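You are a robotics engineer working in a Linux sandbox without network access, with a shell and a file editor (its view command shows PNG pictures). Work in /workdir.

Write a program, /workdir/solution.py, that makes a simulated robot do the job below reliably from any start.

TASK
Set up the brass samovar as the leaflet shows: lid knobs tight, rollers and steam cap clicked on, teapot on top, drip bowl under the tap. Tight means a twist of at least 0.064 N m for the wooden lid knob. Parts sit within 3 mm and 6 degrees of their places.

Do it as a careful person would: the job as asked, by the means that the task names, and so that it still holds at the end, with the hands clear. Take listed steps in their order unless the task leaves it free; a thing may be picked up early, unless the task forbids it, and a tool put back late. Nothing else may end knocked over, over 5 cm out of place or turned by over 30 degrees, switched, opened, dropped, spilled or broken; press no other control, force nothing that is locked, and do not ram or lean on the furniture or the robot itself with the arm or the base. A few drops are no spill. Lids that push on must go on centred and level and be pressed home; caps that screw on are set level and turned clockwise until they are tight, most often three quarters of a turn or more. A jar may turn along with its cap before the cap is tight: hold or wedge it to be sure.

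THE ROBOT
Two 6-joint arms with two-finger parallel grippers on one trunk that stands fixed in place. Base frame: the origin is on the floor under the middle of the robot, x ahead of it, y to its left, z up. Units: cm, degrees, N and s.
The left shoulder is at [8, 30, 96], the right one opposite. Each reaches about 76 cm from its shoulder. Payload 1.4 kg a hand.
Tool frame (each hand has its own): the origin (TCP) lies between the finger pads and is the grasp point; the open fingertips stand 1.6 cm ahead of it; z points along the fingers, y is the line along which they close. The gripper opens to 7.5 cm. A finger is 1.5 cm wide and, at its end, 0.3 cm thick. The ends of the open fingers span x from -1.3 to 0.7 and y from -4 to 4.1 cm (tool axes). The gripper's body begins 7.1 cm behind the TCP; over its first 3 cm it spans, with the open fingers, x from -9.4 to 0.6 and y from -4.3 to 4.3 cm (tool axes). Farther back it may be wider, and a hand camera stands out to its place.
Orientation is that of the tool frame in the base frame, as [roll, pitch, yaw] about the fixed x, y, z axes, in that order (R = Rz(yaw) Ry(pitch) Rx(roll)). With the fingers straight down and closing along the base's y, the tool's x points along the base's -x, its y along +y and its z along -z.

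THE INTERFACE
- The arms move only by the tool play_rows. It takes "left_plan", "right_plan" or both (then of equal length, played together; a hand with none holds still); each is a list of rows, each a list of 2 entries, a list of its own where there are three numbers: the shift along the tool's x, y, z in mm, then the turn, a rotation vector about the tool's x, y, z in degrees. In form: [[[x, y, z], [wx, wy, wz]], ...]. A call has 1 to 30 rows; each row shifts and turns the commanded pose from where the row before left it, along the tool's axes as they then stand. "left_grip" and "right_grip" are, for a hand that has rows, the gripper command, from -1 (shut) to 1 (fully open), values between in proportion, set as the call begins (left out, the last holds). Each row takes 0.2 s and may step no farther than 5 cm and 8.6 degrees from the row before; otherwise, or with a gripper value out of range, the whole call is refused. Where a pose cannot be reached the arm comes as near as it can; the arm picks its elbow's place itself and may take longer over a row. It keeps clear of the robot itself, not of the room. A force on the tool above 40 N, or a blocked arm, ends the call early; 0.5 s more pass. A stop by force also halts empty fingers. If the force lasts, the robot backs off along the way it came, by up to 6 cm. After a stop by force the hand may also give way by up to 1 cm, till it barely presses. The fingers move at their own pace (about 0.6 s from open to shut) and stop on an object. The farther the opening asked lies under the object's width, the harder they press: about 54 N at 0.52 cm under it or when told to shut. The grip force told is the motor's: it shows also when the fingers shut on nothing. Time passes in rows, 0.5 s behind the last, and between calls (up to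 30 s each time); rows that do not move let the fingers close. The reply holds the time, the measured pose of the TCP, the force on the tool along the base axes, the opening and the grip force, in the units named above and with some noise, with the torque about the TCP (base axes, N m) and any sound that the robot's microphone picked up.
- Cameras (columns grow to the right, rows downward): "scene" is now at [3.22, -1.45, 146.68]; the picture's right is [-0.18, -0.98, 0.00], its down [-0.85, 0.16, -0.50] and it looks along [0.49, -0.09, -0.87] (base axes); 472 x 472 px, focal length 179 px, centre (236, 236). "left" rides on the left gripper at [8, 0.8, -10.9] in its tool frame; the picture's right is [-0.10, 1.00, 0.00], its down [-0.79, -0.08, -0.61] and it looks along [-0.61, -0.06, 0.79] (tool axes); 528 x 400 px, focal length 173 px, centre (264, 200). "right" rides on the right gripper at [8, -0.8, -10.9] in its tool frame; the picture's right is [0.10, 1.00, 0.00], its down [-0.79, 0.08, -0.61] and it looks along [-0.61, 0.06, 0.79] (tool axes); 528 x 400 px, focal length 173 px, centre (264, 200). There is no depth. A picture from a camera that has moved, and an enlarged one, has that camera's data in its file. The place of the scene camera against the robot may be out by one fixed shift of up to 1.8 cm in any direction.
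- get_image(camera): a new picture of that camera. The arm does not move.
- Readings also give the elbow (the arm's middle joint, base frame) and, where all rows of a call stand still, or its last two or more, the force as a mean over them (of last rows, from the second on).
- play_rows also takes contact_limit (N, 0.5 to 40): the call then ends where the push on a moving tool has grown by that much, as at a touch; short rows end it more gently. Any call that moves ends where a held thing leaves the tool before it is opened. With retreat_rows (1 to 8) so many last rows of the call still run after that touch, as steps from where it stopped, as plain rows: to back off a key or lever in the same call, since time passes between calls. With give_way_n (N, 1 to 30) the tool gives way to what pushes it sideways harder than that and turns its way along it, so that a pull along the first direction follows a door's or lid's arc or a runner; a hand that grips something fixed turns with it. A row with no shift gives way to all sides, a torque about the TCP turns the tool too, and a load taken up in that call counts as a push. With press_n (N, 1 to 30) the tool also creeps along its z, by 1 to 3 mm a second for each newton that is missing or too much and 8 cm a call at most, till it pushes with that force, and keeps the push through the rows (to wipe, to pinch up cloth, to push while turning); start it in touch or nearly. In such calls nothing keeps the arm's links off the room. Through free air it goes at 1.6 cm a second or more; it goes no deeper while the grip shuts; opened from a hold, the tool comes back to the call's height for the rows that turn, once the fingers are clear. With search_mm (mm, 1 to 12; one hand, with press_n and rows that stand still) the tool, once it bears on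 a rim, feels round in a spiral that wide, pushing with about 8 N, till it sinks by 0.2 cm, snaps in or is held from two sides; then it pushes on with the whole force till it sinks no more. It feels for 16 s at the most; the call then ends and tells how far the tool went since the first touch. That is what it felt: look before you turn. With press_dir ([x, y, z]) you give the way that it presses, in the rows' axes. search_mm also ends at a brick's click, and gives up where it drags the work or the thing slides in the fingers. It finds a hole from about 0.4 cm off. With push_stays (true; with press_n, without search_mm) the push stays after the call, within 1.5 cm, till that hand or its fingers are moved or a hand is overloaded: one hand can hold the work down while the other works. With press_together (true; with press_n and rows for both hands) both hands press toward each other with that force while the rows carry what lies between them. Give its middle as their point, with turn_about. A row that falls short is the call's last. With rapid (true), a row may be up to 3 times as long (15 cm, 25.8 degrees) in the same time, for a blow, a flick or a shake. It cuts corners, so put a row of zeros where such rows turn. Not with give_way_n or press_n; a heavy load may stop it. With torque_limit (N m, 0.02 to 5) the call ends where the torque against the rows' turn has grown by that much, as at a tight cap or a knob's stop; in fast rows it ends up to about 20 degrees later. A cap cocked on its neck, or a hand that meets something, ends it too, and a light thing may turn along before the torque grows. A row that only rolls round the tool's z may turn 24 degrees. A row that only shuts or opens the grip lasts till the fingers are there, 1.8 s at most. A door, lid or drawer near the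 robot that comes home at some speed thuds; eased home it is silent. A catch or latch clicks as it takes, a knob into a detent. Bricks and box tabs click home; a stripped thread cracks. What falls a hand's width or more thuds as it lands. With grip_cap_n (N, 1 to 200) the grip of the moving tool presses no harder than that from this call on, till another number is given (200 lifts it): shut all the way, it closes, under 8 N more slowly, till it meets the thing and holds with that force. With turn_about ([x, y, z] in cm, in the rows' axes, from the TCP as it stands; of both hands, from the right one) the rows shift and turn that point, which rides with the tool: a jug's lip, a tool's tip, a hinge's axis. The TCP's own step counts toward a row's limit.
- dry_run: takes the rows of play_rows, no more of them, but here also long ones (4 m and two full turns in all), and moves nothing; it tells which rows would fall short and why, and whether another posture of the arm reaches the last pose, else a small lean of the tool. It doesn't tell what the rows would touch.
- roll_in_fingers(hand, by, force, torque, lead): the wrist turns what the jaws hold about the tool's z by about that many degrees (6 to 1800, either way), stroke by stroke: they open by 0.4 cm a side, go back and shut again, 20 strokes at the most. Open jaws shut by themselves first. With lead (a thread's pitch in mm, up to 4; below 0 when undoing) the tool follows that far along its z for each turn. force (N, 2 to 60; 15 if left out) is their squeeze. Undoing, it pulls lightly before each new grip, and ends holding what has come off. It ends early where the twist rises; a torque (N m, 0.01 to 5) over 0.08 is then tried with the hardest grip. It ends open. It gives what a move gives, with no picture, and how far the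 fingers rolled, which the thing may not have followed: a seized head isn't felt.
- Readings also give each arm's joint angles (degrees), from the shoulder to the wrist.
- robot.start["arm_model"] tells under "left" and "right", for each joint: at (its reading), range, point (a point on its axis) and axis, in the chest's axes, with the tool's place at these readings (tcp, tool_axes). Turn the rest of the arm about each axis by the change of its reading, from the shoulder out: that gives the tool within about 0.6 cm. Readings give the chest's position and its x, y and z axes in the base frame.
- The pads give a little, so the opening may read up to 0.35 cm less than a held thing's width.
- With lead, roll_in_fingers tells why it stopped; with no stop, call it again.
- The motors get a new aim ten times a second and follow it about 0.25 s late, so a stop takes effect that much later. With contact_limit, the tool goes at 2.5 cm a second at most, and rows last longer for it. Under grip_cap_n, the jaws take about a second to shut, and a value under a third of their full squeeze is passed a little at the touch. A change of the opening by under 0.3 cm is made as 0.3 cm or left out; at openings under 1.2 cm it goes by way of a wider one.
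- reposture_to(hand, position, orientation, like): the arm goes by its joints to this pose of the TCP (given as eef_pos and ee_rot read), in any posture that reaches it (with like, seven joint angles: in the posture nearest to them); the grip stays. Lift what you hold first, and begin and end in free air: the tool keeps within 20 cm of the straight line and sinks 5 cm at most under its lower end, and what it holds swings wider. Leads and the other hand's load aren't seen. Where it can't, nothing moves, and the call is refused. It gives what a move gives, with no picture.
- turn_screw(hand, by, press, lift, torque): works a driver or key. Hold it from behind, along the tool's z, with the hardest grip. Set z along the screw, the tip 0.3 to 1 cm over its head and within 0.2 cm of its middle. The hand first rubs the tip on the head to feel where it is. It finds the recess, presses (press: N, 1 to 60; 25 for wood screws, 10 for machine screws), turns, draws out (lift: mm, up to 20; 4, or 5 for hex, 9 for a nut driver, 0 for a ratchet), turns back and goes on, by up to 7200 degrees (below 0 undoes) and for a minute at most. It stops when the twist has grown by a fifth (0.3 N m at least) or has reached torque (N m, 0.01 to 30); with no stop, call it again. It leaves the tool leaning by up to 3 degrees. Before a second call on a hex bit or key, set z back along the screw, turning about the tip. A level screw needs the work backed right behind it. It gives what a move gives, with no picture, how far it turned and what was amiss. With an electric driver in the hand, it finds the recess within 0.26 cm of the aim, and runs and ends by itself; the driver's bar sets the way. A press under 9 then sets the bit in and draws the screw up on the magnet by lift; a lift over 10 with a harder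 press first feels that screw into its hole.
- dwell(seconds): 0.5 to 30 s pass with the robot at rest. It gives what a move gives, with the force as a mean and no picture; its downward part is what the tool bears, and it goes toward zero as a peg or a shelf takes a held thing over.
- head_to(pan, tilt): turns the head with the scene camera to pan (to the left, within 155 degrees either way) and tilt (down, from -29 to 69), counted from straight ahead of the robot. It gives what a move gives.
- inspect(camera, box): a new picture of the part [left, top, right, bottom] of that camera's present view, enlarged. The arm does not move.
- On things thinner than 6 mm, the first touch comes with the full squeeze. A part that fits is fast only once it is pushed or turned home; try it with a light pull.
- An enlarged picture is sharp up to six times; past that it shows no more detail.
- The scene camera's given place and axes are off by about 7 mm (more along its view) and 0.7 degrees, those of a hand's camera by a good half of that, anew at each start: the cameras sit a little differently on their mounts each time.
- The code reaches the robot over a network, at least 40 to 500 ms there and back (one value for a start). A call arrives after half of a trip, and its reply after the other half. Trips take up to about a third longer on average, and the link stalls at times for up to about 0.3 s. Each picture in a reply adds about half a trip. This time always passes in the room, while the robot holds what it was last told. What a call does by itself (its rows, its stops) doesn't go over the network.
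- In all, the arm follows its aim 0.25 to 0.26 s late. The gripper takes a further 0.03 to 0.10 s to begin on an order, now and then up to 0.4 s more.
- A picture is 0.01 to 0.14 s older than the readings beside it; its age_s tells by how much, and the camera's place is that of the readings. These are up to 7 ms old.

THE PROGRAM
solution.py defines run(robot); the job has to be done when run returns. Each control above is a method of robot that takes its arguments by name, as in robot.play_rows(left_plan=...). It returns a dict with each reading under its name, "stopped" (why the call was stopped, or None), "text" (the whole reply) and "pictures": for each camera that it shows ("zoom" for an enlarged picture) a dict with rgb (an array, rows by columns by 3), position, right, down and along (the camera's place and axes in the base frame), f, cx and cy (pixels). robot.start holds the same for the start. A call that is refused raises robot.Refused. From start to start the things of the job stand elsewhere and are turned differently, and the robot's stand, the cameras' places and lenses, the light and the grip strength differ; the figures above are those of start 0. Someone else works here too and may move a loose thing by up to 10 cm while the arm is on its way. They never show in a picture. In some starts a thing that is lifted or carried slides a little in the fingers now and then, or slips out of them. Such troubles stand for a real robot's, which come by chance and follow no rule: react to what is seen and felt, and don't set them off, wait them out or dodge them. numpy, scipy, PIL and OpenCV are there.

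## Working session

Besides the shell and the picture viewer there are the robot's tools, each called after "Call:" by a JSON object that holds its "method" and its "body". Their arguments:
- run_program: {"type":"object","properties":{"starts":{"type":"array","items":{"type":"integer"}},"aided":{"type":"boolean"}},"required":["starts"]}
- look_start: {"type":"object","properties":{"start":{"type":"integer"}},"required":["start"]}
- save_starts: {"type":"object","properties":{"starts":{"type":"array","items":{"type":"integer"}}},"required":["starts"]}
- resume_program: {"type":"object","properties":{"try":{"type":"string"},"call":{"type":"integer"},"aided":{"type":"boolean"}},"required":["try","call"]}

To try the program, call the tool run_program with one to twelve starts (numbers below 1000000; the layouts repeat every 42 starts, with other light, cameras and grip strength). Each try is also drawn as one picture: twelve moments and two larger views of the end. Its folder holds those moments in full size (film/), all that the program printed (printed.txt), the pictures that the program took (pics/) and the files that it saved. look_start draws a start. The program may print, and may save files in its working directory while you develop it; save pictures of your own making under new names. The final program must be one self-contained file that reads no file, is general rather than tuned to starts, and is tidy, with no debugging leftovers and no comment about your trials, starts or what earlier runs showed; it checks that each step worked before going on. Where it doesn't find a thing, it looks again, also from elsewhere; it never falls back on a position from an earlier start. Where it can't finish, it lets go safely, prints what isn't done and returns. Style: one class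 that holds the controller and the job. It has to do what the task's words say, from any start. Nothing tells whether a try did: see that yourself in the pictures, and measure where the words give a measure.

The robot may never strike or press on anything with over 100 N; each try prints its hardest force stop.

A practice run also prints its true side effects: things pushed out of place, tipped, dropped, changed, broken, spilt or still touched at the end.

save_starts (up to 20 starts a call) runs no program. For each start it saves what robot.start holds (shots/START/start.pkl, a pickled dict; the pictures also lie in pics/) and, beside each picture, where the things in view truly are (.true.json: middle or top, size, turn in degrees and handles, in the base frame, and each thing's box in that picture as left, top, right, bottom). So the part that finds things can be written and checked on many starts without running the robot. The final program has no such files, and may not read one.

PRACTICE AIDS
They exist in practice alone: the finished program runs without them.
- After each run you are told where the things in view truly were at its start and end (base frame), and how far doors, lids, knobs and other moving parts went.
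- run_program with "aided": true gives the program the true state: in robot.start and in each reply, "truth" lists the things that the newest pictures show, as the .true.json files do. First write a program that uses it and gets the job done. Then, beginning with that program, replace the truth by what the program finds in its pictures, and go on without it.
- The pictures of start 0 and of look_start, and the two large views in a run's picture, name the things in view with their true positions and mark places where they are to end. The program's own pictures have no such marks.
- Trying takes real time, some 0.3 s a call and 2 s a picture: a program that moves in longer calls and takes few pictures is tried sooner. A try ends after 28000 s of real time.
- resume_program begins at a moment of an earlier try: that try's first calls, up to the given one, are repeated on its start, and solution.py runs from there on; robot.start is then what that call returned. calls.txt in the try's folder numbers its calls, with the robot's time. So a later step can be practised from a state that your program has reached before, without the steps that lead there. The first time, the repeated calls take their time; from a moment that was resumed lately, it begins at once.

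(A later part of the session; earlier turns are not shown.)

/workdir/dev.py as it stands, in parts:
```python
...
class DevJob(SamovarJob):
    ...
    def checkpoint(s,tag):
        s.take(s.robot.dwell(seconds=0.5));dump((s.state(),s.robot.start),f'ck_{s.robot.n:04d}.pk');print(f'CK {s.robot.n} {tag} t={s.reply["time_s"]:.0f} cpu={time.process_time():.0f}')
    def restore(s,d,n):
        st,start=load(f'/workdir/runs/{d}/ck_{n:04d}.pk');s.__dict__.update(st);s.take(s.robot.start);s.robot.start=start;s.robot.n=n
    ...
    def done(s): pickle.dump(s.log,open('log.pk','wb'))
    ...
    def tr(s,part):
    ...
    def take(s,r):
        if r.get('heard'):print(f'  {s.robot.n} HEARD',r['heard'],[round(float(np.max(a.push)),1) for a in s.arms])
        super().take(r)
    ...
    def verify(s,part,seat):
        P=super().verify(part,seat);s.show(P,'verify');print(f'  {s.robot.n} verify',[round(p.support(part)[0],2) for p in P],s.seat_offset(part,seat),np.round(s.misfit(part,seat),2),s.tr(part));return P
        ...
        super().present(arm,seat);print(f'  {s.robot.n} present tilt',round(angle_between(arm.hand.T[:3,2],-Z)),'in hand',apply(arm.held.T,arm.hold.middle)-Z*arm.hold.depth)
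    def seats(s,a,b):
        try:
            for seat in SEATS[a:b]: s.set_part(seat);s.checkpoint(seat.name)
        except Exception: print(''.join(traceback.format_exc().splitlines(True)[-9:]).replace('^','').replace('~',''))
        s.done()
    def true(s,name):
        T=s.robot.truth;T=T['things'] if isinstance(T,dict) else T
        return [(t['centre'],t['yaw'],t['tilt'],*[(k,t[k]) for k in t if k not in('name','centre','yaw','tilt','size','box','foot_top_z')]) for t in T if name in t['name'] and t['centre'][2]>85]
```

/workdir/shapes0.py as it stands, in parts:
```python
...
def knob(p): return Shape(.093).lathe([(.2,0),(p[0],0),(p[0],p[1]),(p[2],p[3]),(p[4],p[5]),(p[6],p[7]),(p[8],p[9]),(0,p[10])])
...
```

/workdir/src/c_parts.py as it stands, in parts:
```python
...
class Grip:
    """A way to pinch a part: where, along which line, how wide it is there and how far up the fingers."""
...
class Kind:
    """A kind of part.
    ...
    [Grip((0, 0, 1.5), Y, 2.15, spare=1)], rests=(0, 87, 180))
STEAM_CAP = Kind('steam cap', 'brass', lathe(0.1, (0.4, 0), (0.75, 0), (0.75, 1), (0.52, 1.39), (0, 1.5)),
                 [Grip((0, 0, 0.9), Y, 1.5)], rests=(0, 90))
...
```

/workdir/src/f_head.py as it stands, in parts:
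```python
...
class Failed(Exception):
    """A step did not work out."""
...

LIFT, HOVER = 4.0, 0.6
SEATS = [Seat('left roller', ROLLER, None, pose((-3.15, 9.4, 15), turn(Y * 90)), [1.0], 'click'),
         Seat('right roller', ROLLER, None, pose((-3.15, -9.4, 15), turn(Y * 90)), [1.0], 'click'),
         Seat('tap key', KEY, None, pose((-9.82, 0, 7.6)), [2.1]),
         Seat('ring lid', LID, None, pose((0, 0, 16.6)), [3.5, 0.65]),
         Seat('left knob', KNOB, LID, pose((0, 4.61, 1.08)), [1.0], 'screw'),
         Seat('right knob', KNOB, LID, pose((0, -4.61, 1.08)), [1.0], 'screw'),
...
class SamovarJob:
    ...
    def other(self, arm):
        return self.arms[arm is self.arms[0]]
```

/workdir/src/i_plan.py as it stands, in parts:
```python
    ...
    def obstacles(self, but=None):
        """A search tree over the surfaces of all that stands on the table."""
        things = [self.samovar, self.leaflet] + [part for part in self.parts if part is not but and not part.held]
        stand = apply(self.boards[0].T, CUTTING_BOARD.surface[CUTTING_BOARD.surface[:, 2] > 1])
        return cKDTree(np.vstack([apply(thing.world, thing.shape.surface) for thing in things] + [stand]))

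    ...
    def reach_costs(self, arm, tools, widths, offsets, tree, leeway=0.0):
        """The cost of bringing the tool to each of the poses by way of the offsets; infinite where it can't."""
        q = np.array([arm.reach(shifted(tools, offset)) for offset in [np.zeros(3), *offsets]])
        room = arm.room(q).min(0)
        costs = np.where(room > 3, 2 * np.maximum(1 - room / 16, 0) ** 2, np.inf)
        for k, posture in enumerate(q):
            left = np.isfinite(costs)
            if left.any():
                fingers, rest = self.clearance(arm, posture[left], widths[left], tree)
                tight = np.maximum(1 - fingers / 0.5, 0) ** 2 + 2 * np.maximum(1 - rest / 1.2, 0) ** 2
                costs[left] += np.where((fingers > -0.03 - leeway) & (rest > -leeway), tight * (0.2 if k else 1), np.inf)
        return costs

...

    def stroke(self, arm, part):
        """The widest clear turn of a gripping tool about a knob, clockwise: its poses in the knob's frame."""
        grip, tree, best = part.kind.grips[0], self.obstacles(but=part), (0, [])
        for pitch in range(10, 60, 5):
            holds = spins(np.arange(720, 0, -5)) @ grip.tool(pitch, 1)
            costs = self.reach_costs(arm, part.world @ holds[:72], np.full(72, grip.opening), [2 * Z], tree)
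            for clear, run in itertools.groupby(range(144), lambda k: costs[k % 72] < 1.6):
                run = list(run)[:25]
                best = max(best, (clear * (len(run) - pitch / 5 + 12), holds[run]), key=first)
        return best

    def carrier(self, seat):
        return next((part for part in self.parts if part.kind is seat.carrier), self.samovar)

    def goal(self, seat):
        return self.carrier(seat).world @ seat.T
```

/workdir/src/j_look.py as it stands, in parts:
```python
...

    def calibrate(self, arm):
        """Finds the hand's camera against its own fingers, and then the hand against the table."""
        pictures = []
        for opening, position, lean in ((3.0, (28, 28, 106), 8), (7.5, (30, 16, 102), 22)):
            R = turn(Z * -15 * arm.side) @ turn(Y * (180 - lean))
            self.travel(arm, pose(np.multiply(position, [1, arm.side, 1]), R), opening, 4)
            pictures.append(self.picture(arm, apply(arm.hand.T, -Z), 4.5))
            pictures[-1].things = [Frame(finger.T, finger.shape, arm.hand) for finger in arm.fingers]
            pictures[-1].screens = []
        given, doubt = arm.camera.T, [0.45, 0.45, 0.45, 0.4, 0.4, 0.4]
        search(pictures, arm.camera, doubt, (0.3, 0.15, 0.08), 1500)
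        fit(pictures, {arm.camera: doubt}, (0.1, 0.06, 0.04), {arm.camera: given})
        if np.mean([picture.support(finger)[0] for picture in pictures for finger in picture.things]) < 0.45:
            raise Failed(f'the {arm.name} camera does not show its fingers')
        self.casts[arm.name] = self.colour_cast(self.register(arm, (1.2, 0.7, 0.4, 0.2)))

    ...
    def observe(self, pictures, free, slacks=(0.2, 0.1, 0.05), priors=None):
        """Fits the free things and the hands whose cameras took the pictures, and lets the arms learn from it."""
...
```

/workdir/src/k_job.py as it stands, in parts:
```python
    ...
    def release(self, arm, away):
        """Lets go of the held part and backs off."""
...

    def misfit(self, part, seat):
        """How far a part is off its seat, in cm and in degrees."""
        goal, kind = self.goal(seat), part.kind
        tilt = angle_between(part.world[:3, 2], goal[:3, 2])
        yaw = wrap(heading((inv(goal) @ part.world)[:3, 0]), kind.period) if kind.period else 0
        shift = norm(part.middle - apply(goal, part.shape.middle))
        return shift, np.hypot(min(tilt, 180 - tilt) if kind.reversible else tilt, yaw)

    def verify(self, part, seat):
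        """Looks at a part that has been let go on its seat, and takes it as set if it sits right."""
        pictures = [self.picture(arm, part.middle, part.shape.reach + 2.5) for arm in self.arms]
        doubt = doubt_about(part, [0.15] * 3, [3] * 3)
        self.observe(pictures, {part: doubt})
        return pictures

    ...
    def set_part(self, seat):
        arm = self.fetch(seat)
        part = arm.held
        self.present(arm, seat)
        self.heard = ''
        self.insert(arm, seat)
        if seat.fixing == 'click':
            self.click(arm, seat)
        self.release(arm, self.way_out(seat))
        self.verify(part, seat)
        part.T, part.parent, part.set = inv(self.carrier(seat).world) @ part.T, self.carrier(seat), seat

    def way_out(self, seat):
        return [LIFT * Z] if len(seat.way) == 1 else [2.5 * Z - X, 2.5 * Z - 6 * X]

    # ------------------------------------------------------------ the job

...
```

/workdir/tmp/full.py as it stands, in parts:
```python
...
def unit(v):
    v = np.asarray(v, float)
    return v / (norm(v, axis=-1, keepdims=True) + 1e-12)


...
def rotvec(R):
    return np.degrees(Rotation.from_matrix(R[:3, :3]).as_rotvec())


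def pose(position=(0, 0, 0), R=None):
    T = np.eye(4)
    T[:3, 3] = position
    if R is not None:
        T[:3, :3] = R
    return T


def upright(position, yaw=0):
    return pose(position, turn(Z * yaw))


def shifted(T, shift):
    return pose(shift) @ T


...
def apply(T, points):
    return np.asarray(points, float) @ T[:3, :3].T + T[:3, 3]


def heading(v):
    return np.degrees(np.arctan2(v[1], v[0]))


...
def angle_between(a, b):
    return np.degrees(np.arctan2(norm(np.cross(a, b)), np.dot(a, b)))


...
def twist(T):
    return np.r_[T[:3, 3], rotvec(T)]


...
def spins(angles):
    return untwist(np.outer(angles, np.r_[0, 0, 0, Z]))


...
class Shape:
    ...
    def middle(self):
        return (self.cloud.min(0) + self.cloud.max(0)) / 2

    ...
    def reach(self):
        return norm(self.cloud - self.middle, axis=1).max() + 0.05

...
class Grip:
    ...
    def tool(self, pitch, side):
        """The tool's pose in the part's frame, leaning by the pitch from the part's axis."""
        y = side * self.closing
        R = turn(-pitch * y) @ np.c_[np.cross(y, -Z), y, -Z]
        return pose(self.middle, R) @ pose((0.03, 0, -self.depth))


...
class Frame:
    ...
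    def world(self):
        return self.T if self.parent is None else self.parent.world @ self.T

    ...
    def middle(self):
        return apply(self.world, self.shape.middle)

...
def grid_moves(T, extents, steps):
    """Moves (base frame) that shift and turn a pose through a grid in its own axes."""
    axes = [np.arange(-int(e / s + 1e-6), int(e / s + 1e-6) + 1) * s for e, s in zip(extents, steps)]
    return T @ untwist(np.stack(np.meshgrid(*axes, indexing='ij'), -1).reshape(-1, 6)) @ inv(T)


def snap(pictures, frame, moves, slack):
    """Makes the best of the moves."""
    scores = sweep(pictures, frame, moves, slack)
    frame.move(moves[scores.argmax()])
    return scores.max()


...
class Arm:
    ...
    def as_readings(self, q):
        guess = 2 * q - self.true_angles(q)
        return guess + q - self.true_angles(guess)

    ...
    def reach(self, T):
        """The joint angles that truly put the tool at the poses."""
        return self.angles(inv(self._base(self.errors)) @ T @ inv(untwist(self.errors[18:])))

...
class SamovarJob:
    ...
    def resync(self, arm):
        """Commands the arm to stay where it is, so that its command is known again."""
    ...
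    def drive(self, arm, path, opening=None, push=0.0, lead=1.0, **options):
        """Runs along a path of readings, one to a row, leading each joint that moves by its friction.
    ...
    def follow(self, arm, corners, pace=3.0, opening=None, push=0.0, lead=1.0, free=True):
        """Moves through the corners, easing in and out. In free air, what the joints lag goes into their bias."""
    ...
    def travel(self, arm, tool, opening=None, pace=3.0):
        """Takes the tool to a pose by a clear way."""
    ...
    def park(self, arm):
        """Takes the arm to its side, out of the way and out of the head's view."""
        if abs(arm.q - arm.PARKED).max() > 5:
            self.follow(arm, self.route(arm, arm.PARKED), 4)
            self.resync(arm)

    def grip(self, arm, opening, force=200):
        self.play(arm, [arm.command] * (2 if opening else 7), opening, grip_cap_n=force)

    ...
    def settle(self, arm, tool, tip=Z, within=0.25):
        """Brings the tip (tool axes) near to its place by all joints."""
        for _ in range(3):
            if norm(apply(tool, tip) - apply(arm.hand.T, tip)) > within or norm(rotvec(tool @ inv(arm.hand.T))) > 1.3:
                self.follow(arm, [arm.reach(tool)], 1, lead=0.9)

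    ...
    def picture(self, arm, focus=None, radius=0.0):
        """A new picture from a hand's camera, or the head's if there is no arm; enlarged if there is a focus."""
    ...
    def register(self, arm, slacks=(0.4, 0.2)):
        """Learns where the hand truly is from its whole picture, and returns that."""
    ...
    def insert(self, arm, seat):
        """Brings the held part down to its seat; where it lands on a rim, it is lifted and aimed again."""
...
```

```bash
cd /workdir && python3 - <<'EOF'
p='src/i_plan.py';s=open(p).read()
s=s.replace('''        grip, tree, best = part.kind.grips[0], self.obstacles(but=part), (0, [])
        for pitch in range(10, 60, 5):
            holds = spins(np.arange(720, 0, -5)) @ grip.tool(pitch, 1)
            costs = self.reach_costs(arm, part.world @ holds[:72], np.full(72, grip.opening), [2 * Z], tree)
            for clear, run in itertools.groupby(range(144), lambda k: costs[k % 72] < 1.6):
                run = list(run)[:25]
                best = max(best, (clear * (len(run) - pitch / 5 + 12), holds[run]), key=first)
        return best
''','''        grip, tree, best = part.kind.grips[0], self.obstacles(but=part), (0, [])
        for pitch in range(30, 75, 5):
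            holds = spins(np.arange(720, 0, -5)) @ grip.tool(pitch, 1)
            tools = pose(part.world[:3, 3]) @ holds
            good = self.reach_costs(arm, tools[:72], np.full(72, grip.opening), [], tree) < 1.3
            good &= np.nan_to_num(arm.reach(tools[:72])[:, 2]) > 48
            for clear, run in itertools.groupby(range(144), lambda k: good[k % 72]):
                run = list(run)
                spare = max(len(run) - 21, 0)
                run = run[spare // 2:][:21]
                best = max(best, (clear * (len(run) + spare / 3 - pitch / 15), holds[run]), key=first)
        return best
''')
s=s.replace('''        costs = np.where(room > 3, 2 * np.maximum(1 - room / 16, 0) ** 2, np.inf)
''','''        stretch = np.maximum(1.5 - np.nan_to_num(q[0, :, 2]) / 32, 0)
        costs = np.where(room > 3, 2 * np.maximum(1 - room / 16, 0) ** 2 + 2 * stretch ** 2, np.inf)
''')
open(p,'w').write(s)
EOF
cat > solution.py <<'EOF'
import sys;sys.path.insert(0,'/workdir')
from dev import *
def run(robot):
    J=DevJob(robot);J.restore('024_start0',409);seat=SEATS[4];arm=J.arms[0];part=min([p for p in J.parts if p.kind is KNOB],key=lambda p:-p.middle[2])
    def tell(tag):
        r=J.reply;J.picture(arm)
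        print(J.robot.n,tag,'w',arm.width,'M',r['left_torque'],[(k[0],k[1],k[2],*k[3:]) for k in J.true('knob')],[k[:3] for k in J.true('ring lid')])
    try:
        base=part.T.copy()
        sc,holds=J.stroke(arm,part);tools=base@holds;print(sc,len(holds),angle_between(holds[0][:3,2],-Z))
        path=np.array([arm.as_readings(q) for q in arm.reach(tools)]);print(path[[0,-1]])
        J.resync(arm);J.travel(arm,shifted(tools[10],2*Z));J.register(arm)
        J.follow(arm,[arm.reach(tools[10])],0.8);J.drive(arm,path[10::-1])
        for k in range(7):
            J.settle(arm,tools[0],within=0.18)
            e0=apply(arm.hand.T,Z*1.1)-apply(tools[0],Z*1.1)
            J.grip(arm,0,12)
            try: J.drive(arm,path,torque_limit=0.08)
            except Failed as e: print('   ',e)
            i=norm(path-arm.readings,axis=1).argmin()
            e2=apply(arm.hand.T,Z*1.1)-apply(tools[i],Z*1.1)
            tell(f'stroke {k} to {i}');print('   err',e0,e2,(arm.command-arm.readings))
            J.grip(arm,3.15)
            J.drive(arm,path[max(i,1)::-1])
            if k==2:J.checkpoint('x')
    except Exception: traceback.print_exc(file=sys.stdout)
    J.done()
EOF
python3 -c "import dv"
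```

```text
(no output)
```

Call:
{"method": "resume_program", "body": {"try": "024_start0", "call": 409, "aided": true}}

```text
start 0: the program ran to its end; ended at 945 s after 57 calls; force stops 0; side effects: coal samovar is still touched; picture: runs/025_start0/film.png
truly, at the start (base frame, cm): brass charcoal samovar middle [53.0, -8.0, 84.3], turned -90.0 degrees; brass ring lid middle [50.0, 13.3, 76.2], turned 20.0 degrees; brass tap key middle [62.8, 25.3, 77.0], turned -145.0 degrees; flue cap middle [53.9, -28.4, 76.2], turned 178.0 degrees; brass crown middle [42.7, -30.0, 78.0], turned 178.0 degrees; little blue teapot middle [46.1, -52.2, 77.5], turned -25.0 degrees; little teapot lid middle [37.2, -19.4, 75.9], turned -63.0 degrees; brass drip bowl middle [53.6, -36.2, 76.5], turned 178.0 degrees; wooden lid knob middle [54.7, 30.2, 76.2], turned 116.0 degrees; wooden handle roller middle [43.7, 24.7, 75.8], turned 90.0 degrees; wooden lid knob middle [35.8, 32.0, 75.2], turned -167.0 degrees; wooden handle roller middle [53.5, 24.7, 75.8], turned 90.0 degrees; small steam cap middle [50.0, -23.1, 75.7], turned 178.0 degrees; striped cutting board middle [48.5, 19.5, 75.3], turned 0.0 degrees; dark green enamel board middle [47.9, -34.8, 74.5], turned 178.0 degrees
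truly, at the end (base frame, cm): brass charcoal samovar middle [53.0, -7.9, 84.3], turned -90.0 degrees; brass ring lid middle [56.5, -7.9, 91.8], turned -125.0 degrees; brass tap key middle [46.7, -8.0, 84.6], turned -91.0 degrees; flue cap middle [53.9, -28.4, 76.2], turned 178.0 degrees; brass crown middle [42.7, -30.0, 78.0], turned 178.0 degrees; little blue teapot middle [46.1, -52.2, 77.5], turned -25.0 degrees; little teapot lid middle [37.2, -19.4, 75.9], turned -63.0 degrees; brass drip bowl middle [53.6, -36.2, 76.5], turned 178.0 degrees; wooden handle roller middle [56.5, 1.4, 89.0], turned 89.0 degrees; wooden lid knob middle [59.2, -4.2, 92.9], turned 14.0 degrees; wooden handle roller middle [56.4, -17.4, 89.0], turned -90.0 degrees; striped cutting board middle [48.5, 19.5, 75.3], turned 0.0 degrees; samovar leaflet middle [76.4, 20.0, 87.3], turned -90.0 degrees; dark green enamel board middle [47.9, -34.8, 74.5], turned 178.0 degrees
17.0 21 59.99999999999999
[[ 44.85  52.63  50.98  35.17 139.49  38.48]
 [ 22.99  54.48  47.74  37.87  40.61 -45.82]]
420 stroke 0 to 20 w 2.1 M [-0.01, -0.08, 0.07] [([56.8, -3.4, 93.0], -32.0, 0)] [([56.3, -8.0, 91.8], -95.0, 0)]
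   err [-0.01  0.28 -0.4 ] [ 0.24  0.19 -0.47] [-0.13  0.29  0.21 -0.27 -1.12 -0.12]
425 stroke 1 to 20 w 2.1 M [-0.02, 0.01, 0.03] [([56.8, -3.4, 92.9], -132.0, 0)] [([56.3, -8.0, 91.8], -96.0, 0)]
   err [-0.08 -0.04 -0.07] [ 0.23  0.15 -0.18] [-0.18  0.96 -0.62  0.52 -1.2  -0.41]
430 stroke 2 to 20 w 2.02 M [-0.04, -0.04, 0.02] [([56.9, -3.5, 92.9], 129.0, 0)] [([56.3, -8.0, 91.8], -97.0, 0)]
   err [-0.09  0.02 -0.08] [ 0.28  0.13 -0.18] [-0.19  0.98 -0.72  0.79 -1.29 -0.53]
CK 433 x t=862 cpu=2
439 stroke 3 to 20 w 2.04 M [-0.01, 0.07, 0.18] [([57.7, -3.6, 92.9], 30.0, 0)] [([56.3, -7.9, 91.8], -108.0, 0)]
   err [0.05 0.15 0.34] [ 1.02  0.06 -0.12] [-0.11  0.62  0.2   2.23 -1.91 -0.83]
    the left arm was stopped: stopped in row 3 (left hand): the held thing left the tool; the commanded pose is now the measured one
448 stroke 4 to 2 w 0.0 M [-0.03, 0.0, -0.02] [([58.0, -3.7, 92.9], 29.0, 0)] [([56.5, -8.1, 91.8], -109.0, 0)]
   err [ 0.04  0.18 -0.17] [-0.07 -0.22  0.38] [-0.07 -0.02  0.07 -0.02  0.03  0.02]
456 stroke 5 to 20 w 0.04 M [0.03, 0.01, 0.03] [([58.3, -3.7, 92.9], 25.0, 0)] [([56.5, -7.9, 91.8], -114.0, 0)]
   err [-0.02  0.18 -0.21] [-0.06 -0.03 -0.37] [-0.28  0.84 -0.44  0.34 -0.46 -0.51]
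464 stroke 6 to 20 w 0.0 M [0.04, -0.03, 0.05] [([59.0, -4.0, 92.9], 16.0, 0)] [([56.5, -7.9, 91.8], -122.0, 0)]
   err [0.12 0.26 0.03] [ 0.05  0.02 -0.24] [-0.24  1.17 -1.11  0.76 -0.64 -0.5 ]
```

```bash
cd /workdir && cat > solution.py <<'EOF'
import sys;sys.path.insert(0,'/workdir')
from dev import *
def run(robot):
    J=DevJob(robot);J.restore('025_start0',433);seat=SEATS[4];arm=J.arms[0];part=min([p for p in J.parts if p.kind is KNOB],key=lambda p:-p.middle[2])
    def tell(tag,tool):
        J.take(J.robot.dwell(seconds=0.6));r=J.reply;J.picture(arm);k=J.true('knob')[0];l=J.true('ring lid')[0]
        F=np.array(r['left_contact_force']);M=np.array(r['left_torque'])+np.cross(-arm.hand.T[:3,2]*0.011,F)
        print(J.robot.n,tag,'w',arm.width,'F',F,'Mz %.2f'%M[2],'lid',l[1],'rel',(k[1]-l[1])%360,'z',k[0][2],'drag',apply(arm.hand.T,Z*1.1)-apply(tool,Z*1.1),'yaw %.1f'%rotvec(arm.hand.T@inv(tool))[2])
    try:
        base=part.T.copy()
        sc,holds=J.stroke(arm,part);tools=base@holds
        path=np.array([arm.as_readings(q) for q in arm.reach(tools)])
        for k,force in enumerate((12,20,54)):
            J.settle(arm,tools[0],within=0.18)
            J.grip(arm,0,force);print('force',force)
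            for i in range(0,20,4):
                J.drive(arm,path[i:i+5]);tell(f' to {i+4}',tools[i+4])
                if norm((apply(arm.hand.T,Z*1.1)-apply(tools[i+4],Z*1.1))[:2])>(0.8,1.3,2.0)[k]:break
            i+=4
            for _ in range(2):
                J.follow(arm,[arm.reach(shifted(arm.hand.T,apply(tools[i],Z*1.1)-apply(arm.hand.T,Z*1.1)))],0.6);tell(' back',tools[i])
            J.resync(arm)
            J.grip(arm,3.15);J.settle(arm,tools[i]);tell(' open',tools[i])
            J.drive(arm,path[i::-1])
    except Exception: traceback.print_exc(file=sys.stdout)
    J.done()
EOF
python3 -c "import dv"
```

```text
(no output)
```

Call:
{"method": "resume_program", "body": {"try": "025_start0", "call": 433, "aided": true}}

```text
start 0: the program ran to its end; ended at 928 s after 42 calls; force stops 0; side effects: none; picture: runs/026_start0/film.png
truly, at the start (base frame, cm): brass charcoal samovar middle [53.0, -8.0, 84.3], turned -90.0 degrees; brass ring lid middle [50.0, 13.3, 76.2], turned 20.0 degrees; brass tap key middle [62.8, 25.3, 77.0], turned -145.0 degrees; flue cap middle [53.9, -28.4, 76.2], turned 178.0 degrees; brass crown middle [42.7, -30.0, 78.0], turned 178.0 degrees; little blue teapot middle [46.1, -52.2, 77.5], turned -25.0 degrees; little teapot lid middle [37.2, -19.4, 75.9], turned -63.0 degrees; brass drip bowl middle [53.6, -36.2, 76.5], turned 178.0 degrees; wooden lid knob middle [54.7, 30.2, 76.2], turned 116.0 degrees; wooden handle roller middle [43.7, 24.7, 75.8], turned 90.0 degrees; wooden lid knob middle [35.8, 32.0, 75.2], turned -167.0 degrees; wooden handle roller middle [53.5, 24.7, 75.8], turned 90.0 degrees; small steam cap middle [50.0, -23.1, 75.7], turned 178.0 degrees; striped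 cutting board middle [48.5, 19.5, 75.3], turned 0.0 degrees; dark green enamel board middle [47.9, -34.8, 74.5], turned 178.0 degrees
truly, at the end (base frame, cm): brass charcoal samovar middle [53.0, -7.9, 84.3], turned -90.0 degrees; brass ring lid middle [56.5, -7.9, 91.8], turned -113.0 degrees; brass tap key middle [46.6, -7.9, 84.6], turned -88.0 degrees; flue cap middle [53.9, -28.4, 76.2], turned 178.0 degrees; brass crown middle [42.7, -30.0, 78.0], turned 178.0 degrees; little blue teapot middle [46.1, -52.2, 77.5], turned -25.0 degrees; little teapot lid middle [37.2, -19.4, 75.9], turned -63.0 degrees; brass drip bowl middle [53.6, -36.2, 76.5], turned 178.0 degrees; wooden handle roller middle [56.4, 1.5, 89.0], turned 90.0 degrees; wooden lid knob middle [58.3, -3.6, 92.9], turned 26.0 degrees; wooden handle roller middle [56.4, -17.3, 89.0], turned -90.0 degrees; striped cutting board middle [48.5, 19.5, 75.3], turned 0.0 degrees; samovar leaflet middle [76.4, 20.0, 87.3], turned -90.0 degrees; dark green enamel board middle [47.9, -34.8, 74.5], turned 178.0 degrees
force 12
440  to 4 w 2.02 F [ 2.8 -2.3 -0.5] Mz 0.10 lid -96.0 rel 205.0 z 92.9 drag [ 0.05  0.17 -0.21] yaw 0.7
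443  to 8 w 2.02 F [ 3.4 -2.6  0.1] Mz 0.07 lid -96.0 rel 185.0 z 92.9 drag [ 0.07  0.25 -0.24] yaw 0.7
446  to 12 w 2.02 F [-3.1  0.7 -0.6] Mz 0.11 lid -96.0 rel 164.0 z 92.9 drag [ 0.03  0.28 -0.37] yaw 0.5
449  to 16 w 2.02 F [-2.2 -0.5 -0.2] Mz 0.15 lid -97.0 rel 144.0 z 92.9 drag [ 0.29  0.21 -0.39] yaw 0.8
452  to 20 w 2.04 F [-1.5 -0.5 -0.3] Mz 0.27 lid -108.0 rel 138.0 z 92.9 drag [ 1.1   0.14 -0.32] yaw 1.5
455  back w 2.04 F [ 5.4 -3.5 -0.2] Mz 0.08 lid -107.0 rel 138.0 z 92.9 drag [ 0.91 -0.05 -0.18] yaw 2.7
458  back w 2.06 F [ 6.4 -2.   0.7] Mz 0.08 lid -105.0 rel 138.0 z 92.9 drag [ 0.66  0.02 -0.14] yaw 3.5
465  open w 3.15 F [-0.9  0.1 -1. ] Mz 0.05 lid -103.0 rel 138.0 z 92.9 drag [0.24 0.18 0.22] yaw 0.5
force 20
473  to 4 w 1.99 F [ 3.7 -3.2 -0.4] Mz 0.12 lid -108.0 rel 138.0 z 92.9 drag [0.29 0.08 0.02] yaw 0.6
Traceback (most recent call last):
  File "solution.py", line 17, in run
    J.drive(arm,path[i:i+5]);tell(f' to {i+4}',tools[i+4])
    ~~~~~~~^^^^^^^^^^^^^^^^^
  File "/workdir/tmp/full.py", line 1082, in drive
    self.play(arm, commands + commands[-1:], opening, **options)
    ~~~~~~~~~^^^^^^^^^^^^^^^^^^^^^^^^^^^^^^^^^^^^^^^^^^^^^^^^^^^
  File "/workdir/dev.py", line 32, in play
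    try: super().play(arm,commands,opening,**o)
         ~~~~~~~~~~~~^^^^^^^^^^^^^^^^^^^^^^^^^^
  File "/workdir/tmp/full.py", line 1066, in play
    raise Failed(f'the {arm.name} arm was stopped: {trouble}')
dv.Failed: the left arm was stopped: stopped in row 5 (left hand): the held thing left the tool; the commanded pose is now the measured one
```

```bash
cd /workdir && python3 - <<'EOF'
p='src/c_parts.py';s=open(p).read()
s=s.replace("""STEAM_CAP = Kind(""","""TURNING = Grip((0, 0, 1.75), Y, 2.15, 0.6, 1)
STEAM_CAP = Kind(""")
open(p,'w').write(s)
p='src/i_plan.py';s=open(p).read()
a=s.index('    def stroke(self');b=s.index('    def carrier(self')
s=s[:a]+'''    def stroke(self, arm, knob):
        """The worth of the arm's best clockwise stroke about a knob, and the tool's poses along it."""
        tree, best = self.obstacles(but=knob), (0, [])
        for pitch in range(30, 75, 5):
            tools = pose(knob.world[:3, 3]) @ spins(np.arange(720, 0, -5)) @ TURNING.tool(pitch, 1)
            good = self.reach_costs(arm, tools[:72], np.full(72, TURNING.opening), [], tree) < 1.3
            good &= np.nan_to_num(arm.reach(tools[:72])[:, 2]) > 48
            for clear, run in itertools.groupby(range(144), lambda k: good[k % 72]):
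                run = list(run)
                spare = max(len(run) - 21, 0)
                run = run[spare // 2:][:21]
                best = max(best, (clear * (len(run) + spare / 3 - pitch / 15), tools[run]), key=first)
        return best

'''+s[b:]
open(p,'w').write(s)
p='src/j_look.py';s=open(p).read()
s=s.replace('''    def calibrate(self, arm):''','''    def views(self, focus, radius):
        """Enlarged pictures of a place from the hands that are near and face it."""
        spots = [apply(inv(arm.camera.world), focus) for arm in self.arms]
        return [self.picture(arm, focus, radius) for arm, spot in zip(self.arms, spots)
                if norm(spot) < 40 and (abs(spot[:2]) < spot[2] * np.array([1.3, 1])).all()]

    def calibrate(self, arm):''')
open(p,'w').write(s)
p='src/k_job.py';s=open(p).read()
s=s.replace('''    def misfit(self''','''    def screw(self, arm, knob, tools):
        """Turns a knob, stroke by stroke, until it is tight.

        The joints' friction hides so small a twist. But a tight knob takes the loose lid along, and with it
        the hand, against the arm's springiness: TIGHT_DRAG of that takes about twice the twist that is asked.
        """
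        lid, tip, step = knob.parent, Z * TURNING.depth, len(tools) // 2
        onward, place = unit(np.cross(knob.middle - lid.middle, Z)), apply(tools[0], tip)
        self.park(self.other(arm))
        self.travel(arm, shifted(tools[step], 2.5 * Z), TURNING.opening)
        self.register(arm)
        path = np.array([arm.as_readings(q) for q in arm.reach(tools)])
        self.follow(arm, [arm.reach(tools[step])], 0.8)
        for stroke in range(18):
            self.drive(arm, path[step::-1])
            self.settle(arm, tools[0], tip)
            self.grip(arm, 0, 12 + 3 * max(stroke - 12, 0))
            step = drag = 0
            while step < len(path) - 1 and drag < TIGHT_DRAG and abs(arm.width - TURNING.width) < 0.4:
                rows = path[step:step + (5 if drag < 0.35 else 3)]
                self.drive(arm, rows, push=0.7 * (stroke == 0))
                step, drag = step + len(rows) - 1, onward @ (apply(arm.hand.T, tip) - place)
            if drag >= TIGHT_DRAG or step < len(path) - 1:
                break
            self.grip(arm, TURNING.opening)
        tight = drag >= TIGHT_DRAG and abs(arm.width - TURNING.width) < 0.4
        self.follow(arm, [arm.q], 1.5, free=False)
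        self.grip(arm, TURNING.opening)
        self.follow(arm, [arm.reach(shifted(arm.hand.T, 2.5 * Z - 2 * arm.hand.T[:3, 2]))], 1.5)
        if not tight:
            raise Failed(f'the {knob.set.name} does not get tight')

    def lid_turn(self, lid):
        """Measures how far the lid has turned from its place."""
        pictures = self.views(lid.middle + Z, 8)
        snap(pictures, lid, grid_moves(lid.world, (0, 0, 0, 0, 0, 30), (1, 1, 1, 1, 1, 1)), 0.15)
        self.observe(pictures, {lid: [0.05, 0.05, 0.03, 0.3, 0.3, 2]})
        return heading(lid.T[:3, 0])

    def straighten(self, arm, knob):
        """Turns the lid back to its place by a knob, between jaws that close along the knob's way."""
        lid, tip = knob.parent, Z * TURNING.depth
        for _ in range(4):
            error = self.lid_turn(lid)
            if abs(error) < 1.8:
                return
            start = knob.middle
            lid.T = lid.T @ upright((0, 0, 0), -error)
            tool = min(self.stroke(arm, knob)[1], key=lambda T: abs(T[:3, 1] @ (knob.middle - lid.middle)))
            near = shifted(tool, start - knob.middle)
            self.travel(arm, shifted(near, 2.5 * Z), 4)
            self.register(arm)
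            self.follow(arm, [arm.reach(near), arm.reach(tool)], 0.6)
            self.settle(arm, tool, tip, 0.15)
            self.grip(arm, 0, 4)
            self.grip(arm, 4)
            self.follow(arm, [arm.reach(shifted(arm.hand.T, 2.5 * Z - 2 * arm.hand.T[:3, 2]))], 1.5)

    def tighten(self, knob):
        (_, tools), arm = max(((self.stroke(arm, knob), arm) for arm in self.arms), key=lambda option: option[0][0])
        if len(tools) < 8:
            raise Failed(f'there is no room to turn the {knob.set.name}')
        self.screw(arm, knob, tools)
        knob.T = knob.set.T
        self.straighten(arm, knob)

    def misfit(self''')
s=s.replace('''        pictures = [self.picture(arm, part.middle, part.shape.reach + 2.5) for arm in self.arms]
        doubt''','''        pictures = self.views(part.middle, part.shape.reach + 2.5)
        doubt''')
s=s.replace('''self.carrier(seat), seat

''','''self.carrier(seat), seat
        if seat.fixing == 'screw':
            self.tighten(part)
            self.verify(part, seat)

''')
open(p,'w').write(s)
p='src/f_head.py';s=open(p).read()
s=s.replace("LIFT, HOVER = 4.0, 0.6","LIFT, HOVER, TIGHT_DRAG = 4.0, 0.6, 0.75")
open(p,'w').write(s)
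p='dev.py';s=open(p).read()
s=s.replace('''    def seats(s,a,b):''','''    def lid_turn(s,lid):
        r=super().lid_turn(lid);print(f'  {s.robot.n} lid turn {r:.1f}',s.tr(lid));return r
    def screw(s,arm,knob,tools):
        s.drags=[];s.sc=(unit(np.cross(knob.middle-knob.parent.middle,Z)),apply(tools[0],Z*TURNING.depth))
        try: super().screw(arm,knob,tools)
        finally:
            D=np.array(s.drags);s.sc=None
            print(f'  {s.robot.n} screw',arm.name,len(tools),'pitch',round(angle_between(tools[0][:3,2],-Z)),'steps',len(D),'free drag',np.percentile(D[:-3,0],[0,50,100]) if len(D)>3 else '','z',np.percentile(D[:,2],[0,100]) if len(D) else '','Mz',np.median(D[:,1]) if len(D) else '','last',D[-3:,:2].round(2).tolist())
    sc=None
    def drive(s,arm,*a,**k):
        r=super().drive(arm,*a,**k)
        if s.sc and arm.width<2.4 and 'push' in k:
            d=apply(arm.hand.T,Z*TURNING.depth)-s.sc[1];s.drags.append((s.sc[0]@d,s.reply[arm.name+'_torque'][2],d[2]))
        return r
    def seats(s,a,b):''')
open(p,'w').write(s)
EOF
cat > solution.py <<'EOF'
import sys;sys.path.insert(0,'/workdir')
from dev import *
def run(robot):
    J=DevJob(robot);J.restore('020_start0',312);seat=SEATS[4];arm=J.arms[0];part=arm.held
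    try:
        J.release(arm,J.way_out(seat));J.verify(part,seat)
        part.T, part.parent, part.set = inv(J.carrier(seat).world) @ part.T, J.carrier(seat), seat
        J.tighten(part);J.verify(part,seat);J.checkpoint('knob 1')
    except Exception: traceback.print_exc(file=sys.stdout);J.done();return
    J.seats(5,7)
EOF
python3 -c "import dv"
```

```text
(no output)
```

Call:
{"method": "resume_program", "body": {"try": "020_start0", "call": 312, "aided": true}}

```text
start 0: the program ran to its end; ended at 1302 s after 342 calls; force stops 0; side effects: samovar vent cap is still touched; picture: runs/027_start0/film.png
truly, at the start (base frame, cm): brass charcoal samovar middle [53.0, -8.0, 84.3], turned -90.0 degrees; brass ring lid middle [50.0, 13.3, 76.2], turned 20.0 degrees; brass tap key middle [62.8, 25.3, 77.0], turned -145.0 degrees; flue cap middle [53.9, -28.4, 76.2], turned 178.0 degrees; brass crown middle [42.7, -30.0, 78.0], turned 178.0 degrees; little blue teapot middle [46.1, -52.2, 77.5], turned -25.0 degrees; little teapot lid middle [37.2, -19.4, 75.9], turned -63.0 degrees; brass drip bowl middle [53.6, -36.2, 76.5], turned 178.0 degrees; wooden lid knob middle [54.7, 30.2, 76.2], turned 116.0 degrees; wooden handle roller middle [43.7, 24.7, 75.8], turned 90.0 degrees; wooden lid knob middle [35.8, 32.0, 75.2], turned -167.0 degrees; wooden handle roller middle [53.5, 24.7, 75.8], turned 90.0 degrees; small steam cap middle [50.0, -23.1, 75.7], turned 178.0 degrees; striped cutting board middle [48.5, 19.5, 75.3], turned 0.0 degrees; dark green enamel board middle [47.9, -34.8, 74.5], turned 178.0 degrees
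truly, at the end (base frame, cm): brass charcoal samovar middle [52.8, -8.7, 84.3], turned -92.0 degrees; brass ring lid middle [56.3, -8.8, 91.8], turned -94.0 degrees; brass tap key middle [46.4, -8.4, 84.6], turned -106.0 degrees; flue cap middle [53.9, -28.4, 76.2], turned 178.0 degrees; brass crown middle [42.7, -30.0, 78.0], turned 178.0 degrees; little blue teapot middle [46.1, -52.2, 77.5], turned -25.0 degrees; little teapot lid middle [37.2, -19.4, 75.9], turned -63.0 degrees; brass drip bowl middle [53.6, -36.2, 76.5], turned 178.0 degrees; wooden lid knob middle [56.0, -13.4, 93.1], turned -33.0 degrees; wooden handle roller middle [56.6, 0.6, 89.0], turned 88.0 degrees; wooden lid knob middle [56.6, -4.2, 92.9], turned 45.0 degrees; wooden handle roller middle [55.8, -18.2, 89.0], turned -92.0 degrees; small steam cap middle [51.6, -8.6, 93.1], turned 108.0 degrees; striped cutting board middle [48.5, 19.5, 75.3], turned 0.0 degrees; dark green enamel board middle [47.9, -34.8, 74.5], turned 178.0 degrees; samovar leaflet middle [76.4, 20.0, 87.3], turned -90.0 degrees
truly, parts that move: noodle machine crank turns from 0 (shut) to 360 (open) degrees: 0 at the start, 0 to 0 on the way, 0 at the end
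tch [0.49, 0.51] [0.15 0.01 1.72] d 0.11 rot 5.4 true [ 0.2 -4.6 20.6] y117 t4 err [0.  0.  0.1]
  524 watch [0.61, 0.57] [0.08 0.11 1.84] d 0.13 rot 4.9 true [ 0.2 -4.6 20.7] y119 t4 err [-0.   0.1  0. ]
  528 enter 1.0 True [ 0.06 -0.07  0.2 ] F [-5.0, -1.6, 3.2] rot 3.3 bias [ 0.  -0.2  0.1 -0.2  0.   0. ]
  533 watch [0.22, 0.47] [ 0.06 -0.05  0.19] d 0.16 rot 3.2 true [ 0.2 -4.7 19.1] y115 t0 err [0.1 0.1 0.1]
  538 verify [0.43, 0.34] [ 0.07 -0.08  0.18] [0.22 0.94] true [ 0.2 -4.7 19.1] y115 t0 err [0.  0.1 0.1]
  564 screw right 21 pitch 40 steps 10 free drag [0.12 0.54 0.6 ] z [-0.19  0.55] Mz 0.05 last [[0.42, 0.01], [0.64, 0.05], [0.81, 0.05]]
  565 lid turn 2.6 true [ 0.    0.02 17.8 ] y-102 t0 err [-0.1  0.1  0. ]
  575 lid turn -8.2 true [ 0.1  -0.08 17.8 ] y-99 t0 err [-0.1  0.1 -0. ]
  583 lid turn -4.3 true [ 0.1  -0.08 17.8 ] y-95 t0 err [-0.1  0.1 -0. ]
  591 lid turn -3.0 true [ 0.1  -0.08 17.8 ] y-94 t0 err [-0.1  0.1 -0. ]
  599 verify [0.56] [-0.32 -0.24  0.18] [0.49 3.27] true [-0.04 -4.59 19.1 ] y-33 t0 err [-0.3 -0.3  0. ]
CK 600 right knob t=1209 cpu=44
  604 pick steam cap right tilt 30 grip 1.5 1.1
  607 sight 0.56 moved [ 0.01 -0.01 -0.  ] 0 err [-0.4 -0.4 -0.1]
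  610 sight 0.58 moved [ 0.01  0.08 -0.02] 0 err [-0.4 -0.4 -0.1]
  615 hold 0.72 w1.32 [-0.12  0.01  0.06] [ 0.1  0.5 -0.1]
  619 hold 0.63 w1.32 [-0.08  0.01 -0.  ] [ 0.  -0.5 -0. ]
  624 watch [0.58, 0.86] [0.12 0.44 2.16] d 0.22 rot 1.1 true [-4.42  0.66 20.6 ] y109 t2 err [-0.1 -0.2 -0.1]
  624 present tilt 31 in hand [-0.07  0.   -0.03]
  627 watch [0.58, 0.8] [0.11 0.26 1.07] d 0.26 rot 1.0 true [-4.41  0.26 19.6 ] y107 t1 err [-0.1 -0.1 -0.1]
  632 watch [0.51, 0.64] [0.05 0.02 0.8 ] d 0.03 rot 1.2 true [-4.4   0.07 19.3 ] y107 t1 err [-0.2 -0.1 -0.1]
  635 watch [0.52, 0.52] [-0.05 -0.04  0.69] d 0.04 rot 0.0 true [-4.5   0.06 19.2 ] y109 t2 err [-0.2 -0.1 -0.1]
  638 enter 0.8 True [-0.03  0.08  0.04] F [-1.9, -1.5, 2.1] rot 0.5 bias [-0.  -0.5  0.1  0.1 -0.2  0.2]
  642 watch [0.49, 0.39] [0.02 0.04 0.11] d 0.06 rot 0.3 true [-4.51  0.16 18.6 ] y107 t1 err [-0.1 -0.1 -0. ]
  654 pull rise 1.53
  File "/workdir/dev.py", line 94, in seats
    for seat in SEATS[a:b]: s.set_part(seat);s.checkpoint(seat.name)
                            
  File "/workdir/tmp/full.py", line 1708, in set_part
    self.click(arm, seat)
    
  File "/workdir/tmp/full.py", line 1599, in click
    raise Failed(f'the {seat.name} does not click')
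dv.Failed: the steam cap does not click
```

```bash
cd /workdir && head -32 runs/027_start0/printed.txt | cut -c1-250; ls runs/027_start0/*.jpg | xargs -n1 basename | tr '\n' ' '
```

```text
  317 verify [0.34, 0.62] [0.05 0.12 0.23] [0.26 0.27] true [ 0.1  4.7 19.1] y48 t0 err [0.1 0.  0.1]
  448 screw left 21 pitch 65 steps 65 free drag [0.01 0.19 0.54] z [-0.34  0.78] Mz 0.06 last [[0.07, 0.12], [0.32, 0.08], [0.79, 0.14]]
  449 lid turn -18.3 true [ 0.   0.1 17.8] y-106 t0 err [ 0.1 -0.2  0.1]
  460 lid turn -0.1 true [ 0.1  0.  17.8] y-89 t0 err [ 0.  -0.1  0. ]
  461 verify [0.5] [-0.    0.21  0.03] [0.07 7.11] true [ 0.   4.6 18.9] y49 t0 err [ 0.1 -0.   0. ]
CK 462 knob 1 t=905 cpu=7
  466 pick lid knob left tilt 0 grip 2.15 1.1
  470 sight 0.53 moved [-0.07 -0.2   0.02] 0 err [-0.7 -0.6  0.1]
  472 sight 0.47 moved [ 0.02  0.03 -0.01] 0 err [-0.7 -0.6  0. ]
  479 hold 0.60 w2.04 [-0.06  0.02  0.09] [-5.7 -0.1 -0. ]
  482 hold 0.50 w2.04 [-0.09  0.03  0.13] [1.1 0.3 0. ]
  489 sight 0.42 moved [-0.02 -0.13  0.04] 0 err [-0.6 -0.6  0. ]
  489 pick lid knob right tilt 37 grip 2.15 1.1
  495 sight 0.36 moved [-0.23 -0.02  0.04] 0 err [-0.8 -0.6  0.1]
  498 sight 0.40 moved [0.03 0.02 0.04] 0 err [-0.8 -0.6  0.1]
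  502 hold 0.54 w2.04 [-0.15  0.01  0.05] [-0.2  6.5  0.1]
  506 hold 0.38 w2.04 [-0.06  0.   -0.09] [ 0.6  2.2 -0.5]
  511 watch [0.55, 0.37] [0.84 0.43 2.29] d 0.42 rot 2.4 true [ 1.  -4.2 21.1] y114 t6 err [-0.1  0.1  0.1]
  511 present tilt 44 in hand [-0.2   0.02  0.17]
  514 watch [0.56, 0.57] [0.14 0.09 1.6 ] d 0.2 rot 4.2 true [ 0.2 -4.5 20.5] y115 t4 err [-0. -0.  0.]
  519 watch [0.49, 0.51] [0.15 0.01 1.72] d 0.11 rot 5.4 true [ 0.2 -4.6 20.6] y117 t4 err [0.  0.  0.1]
  524 watch [0.61, 0.57] [0.08 0.11 1.84] d 0.13 rot 4.9 true [ 0.2 -4.6 20.7] y119 t4 err [-0.   0.1  0. ]
  528 enter 1.0 True [ 0.06 -0.07  0.2 ] F [-5.0, -1.6, 3.2] rot 3.3 bias [ 0.  -0.2  0.1 -0.2  0.   0. ]
  533 watch [0.22, 0.47] [ 0.06 -0.05  0.19] d 0.16 rot 3.2 true [ 0.2 -4.7 19.1] y115 t0 err [0.1 0.1 0.1]
  538 verify [0.43, 0.34] [ 0.07 -0.08  0.18] [0.22 0.94] true [ 0.2 -4.7 19.1] y115 t0 err [0.  0.1 0.1]
  564 screw right 21 pitch 40 steps 10 free drag [0.12 0.54 0.6 ] z [-0.19  0.55] Mz 0.05 last [[0.42, 0.01], [0.64, 0.05], [0.81, 0.05]]
  565 lid turn 2.6 true [ 0.    0.02 17.8 ] y-102 t0 err [-0.1  0.1  0. ]
  575 lid turn -8.2 true [ 0.1  -0.08 17.8 ] y-99 t0 err [-0.1  0.1 -0. ]
  583 lid turn -4.3 true [ 0.1  -0.08 17.8 ] y-95 t0 err [-0.1  0.1 -0. ]
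  591 lid turn -3.0 true [ 0.1  -0.08 17.8 ] y-94 t0 err [-0.1  0.1 -0. ]
  599 verify [0.56] [-0.32 -0.24  0.18] [0.49 3.27] true [-0.04 -4.59 19.1 ] y-33 t0 err [-0.3 -0.3  0. ]
CK 600 right knob t=1209 cpu=44
v0317_verify.jpg v0461_verify.jpg v0470_sight.jpg v0472_sight.jpg v0479_hold.jpg v0482_hold.jpg v0489_sight.jpg v0495_sight.jpg v0498_sight.jpg v0502_hold.jpg v0506_hold.jpg v0511_watch.jpg v0514_watch.jpg v0519_watch.jpg v0524_watch.jpg v0533_watch.jpg v0538_verify.jpg v0599_verify.jpg v0607_sight.jpg v0610_sight.jpg v0615_hold.jpg v0619_hold.jpg v0624_watch.jpg v0627_watch.jpg v0632_watch.jpg v0635_watch.jpg v0642_watch.jpg 
```

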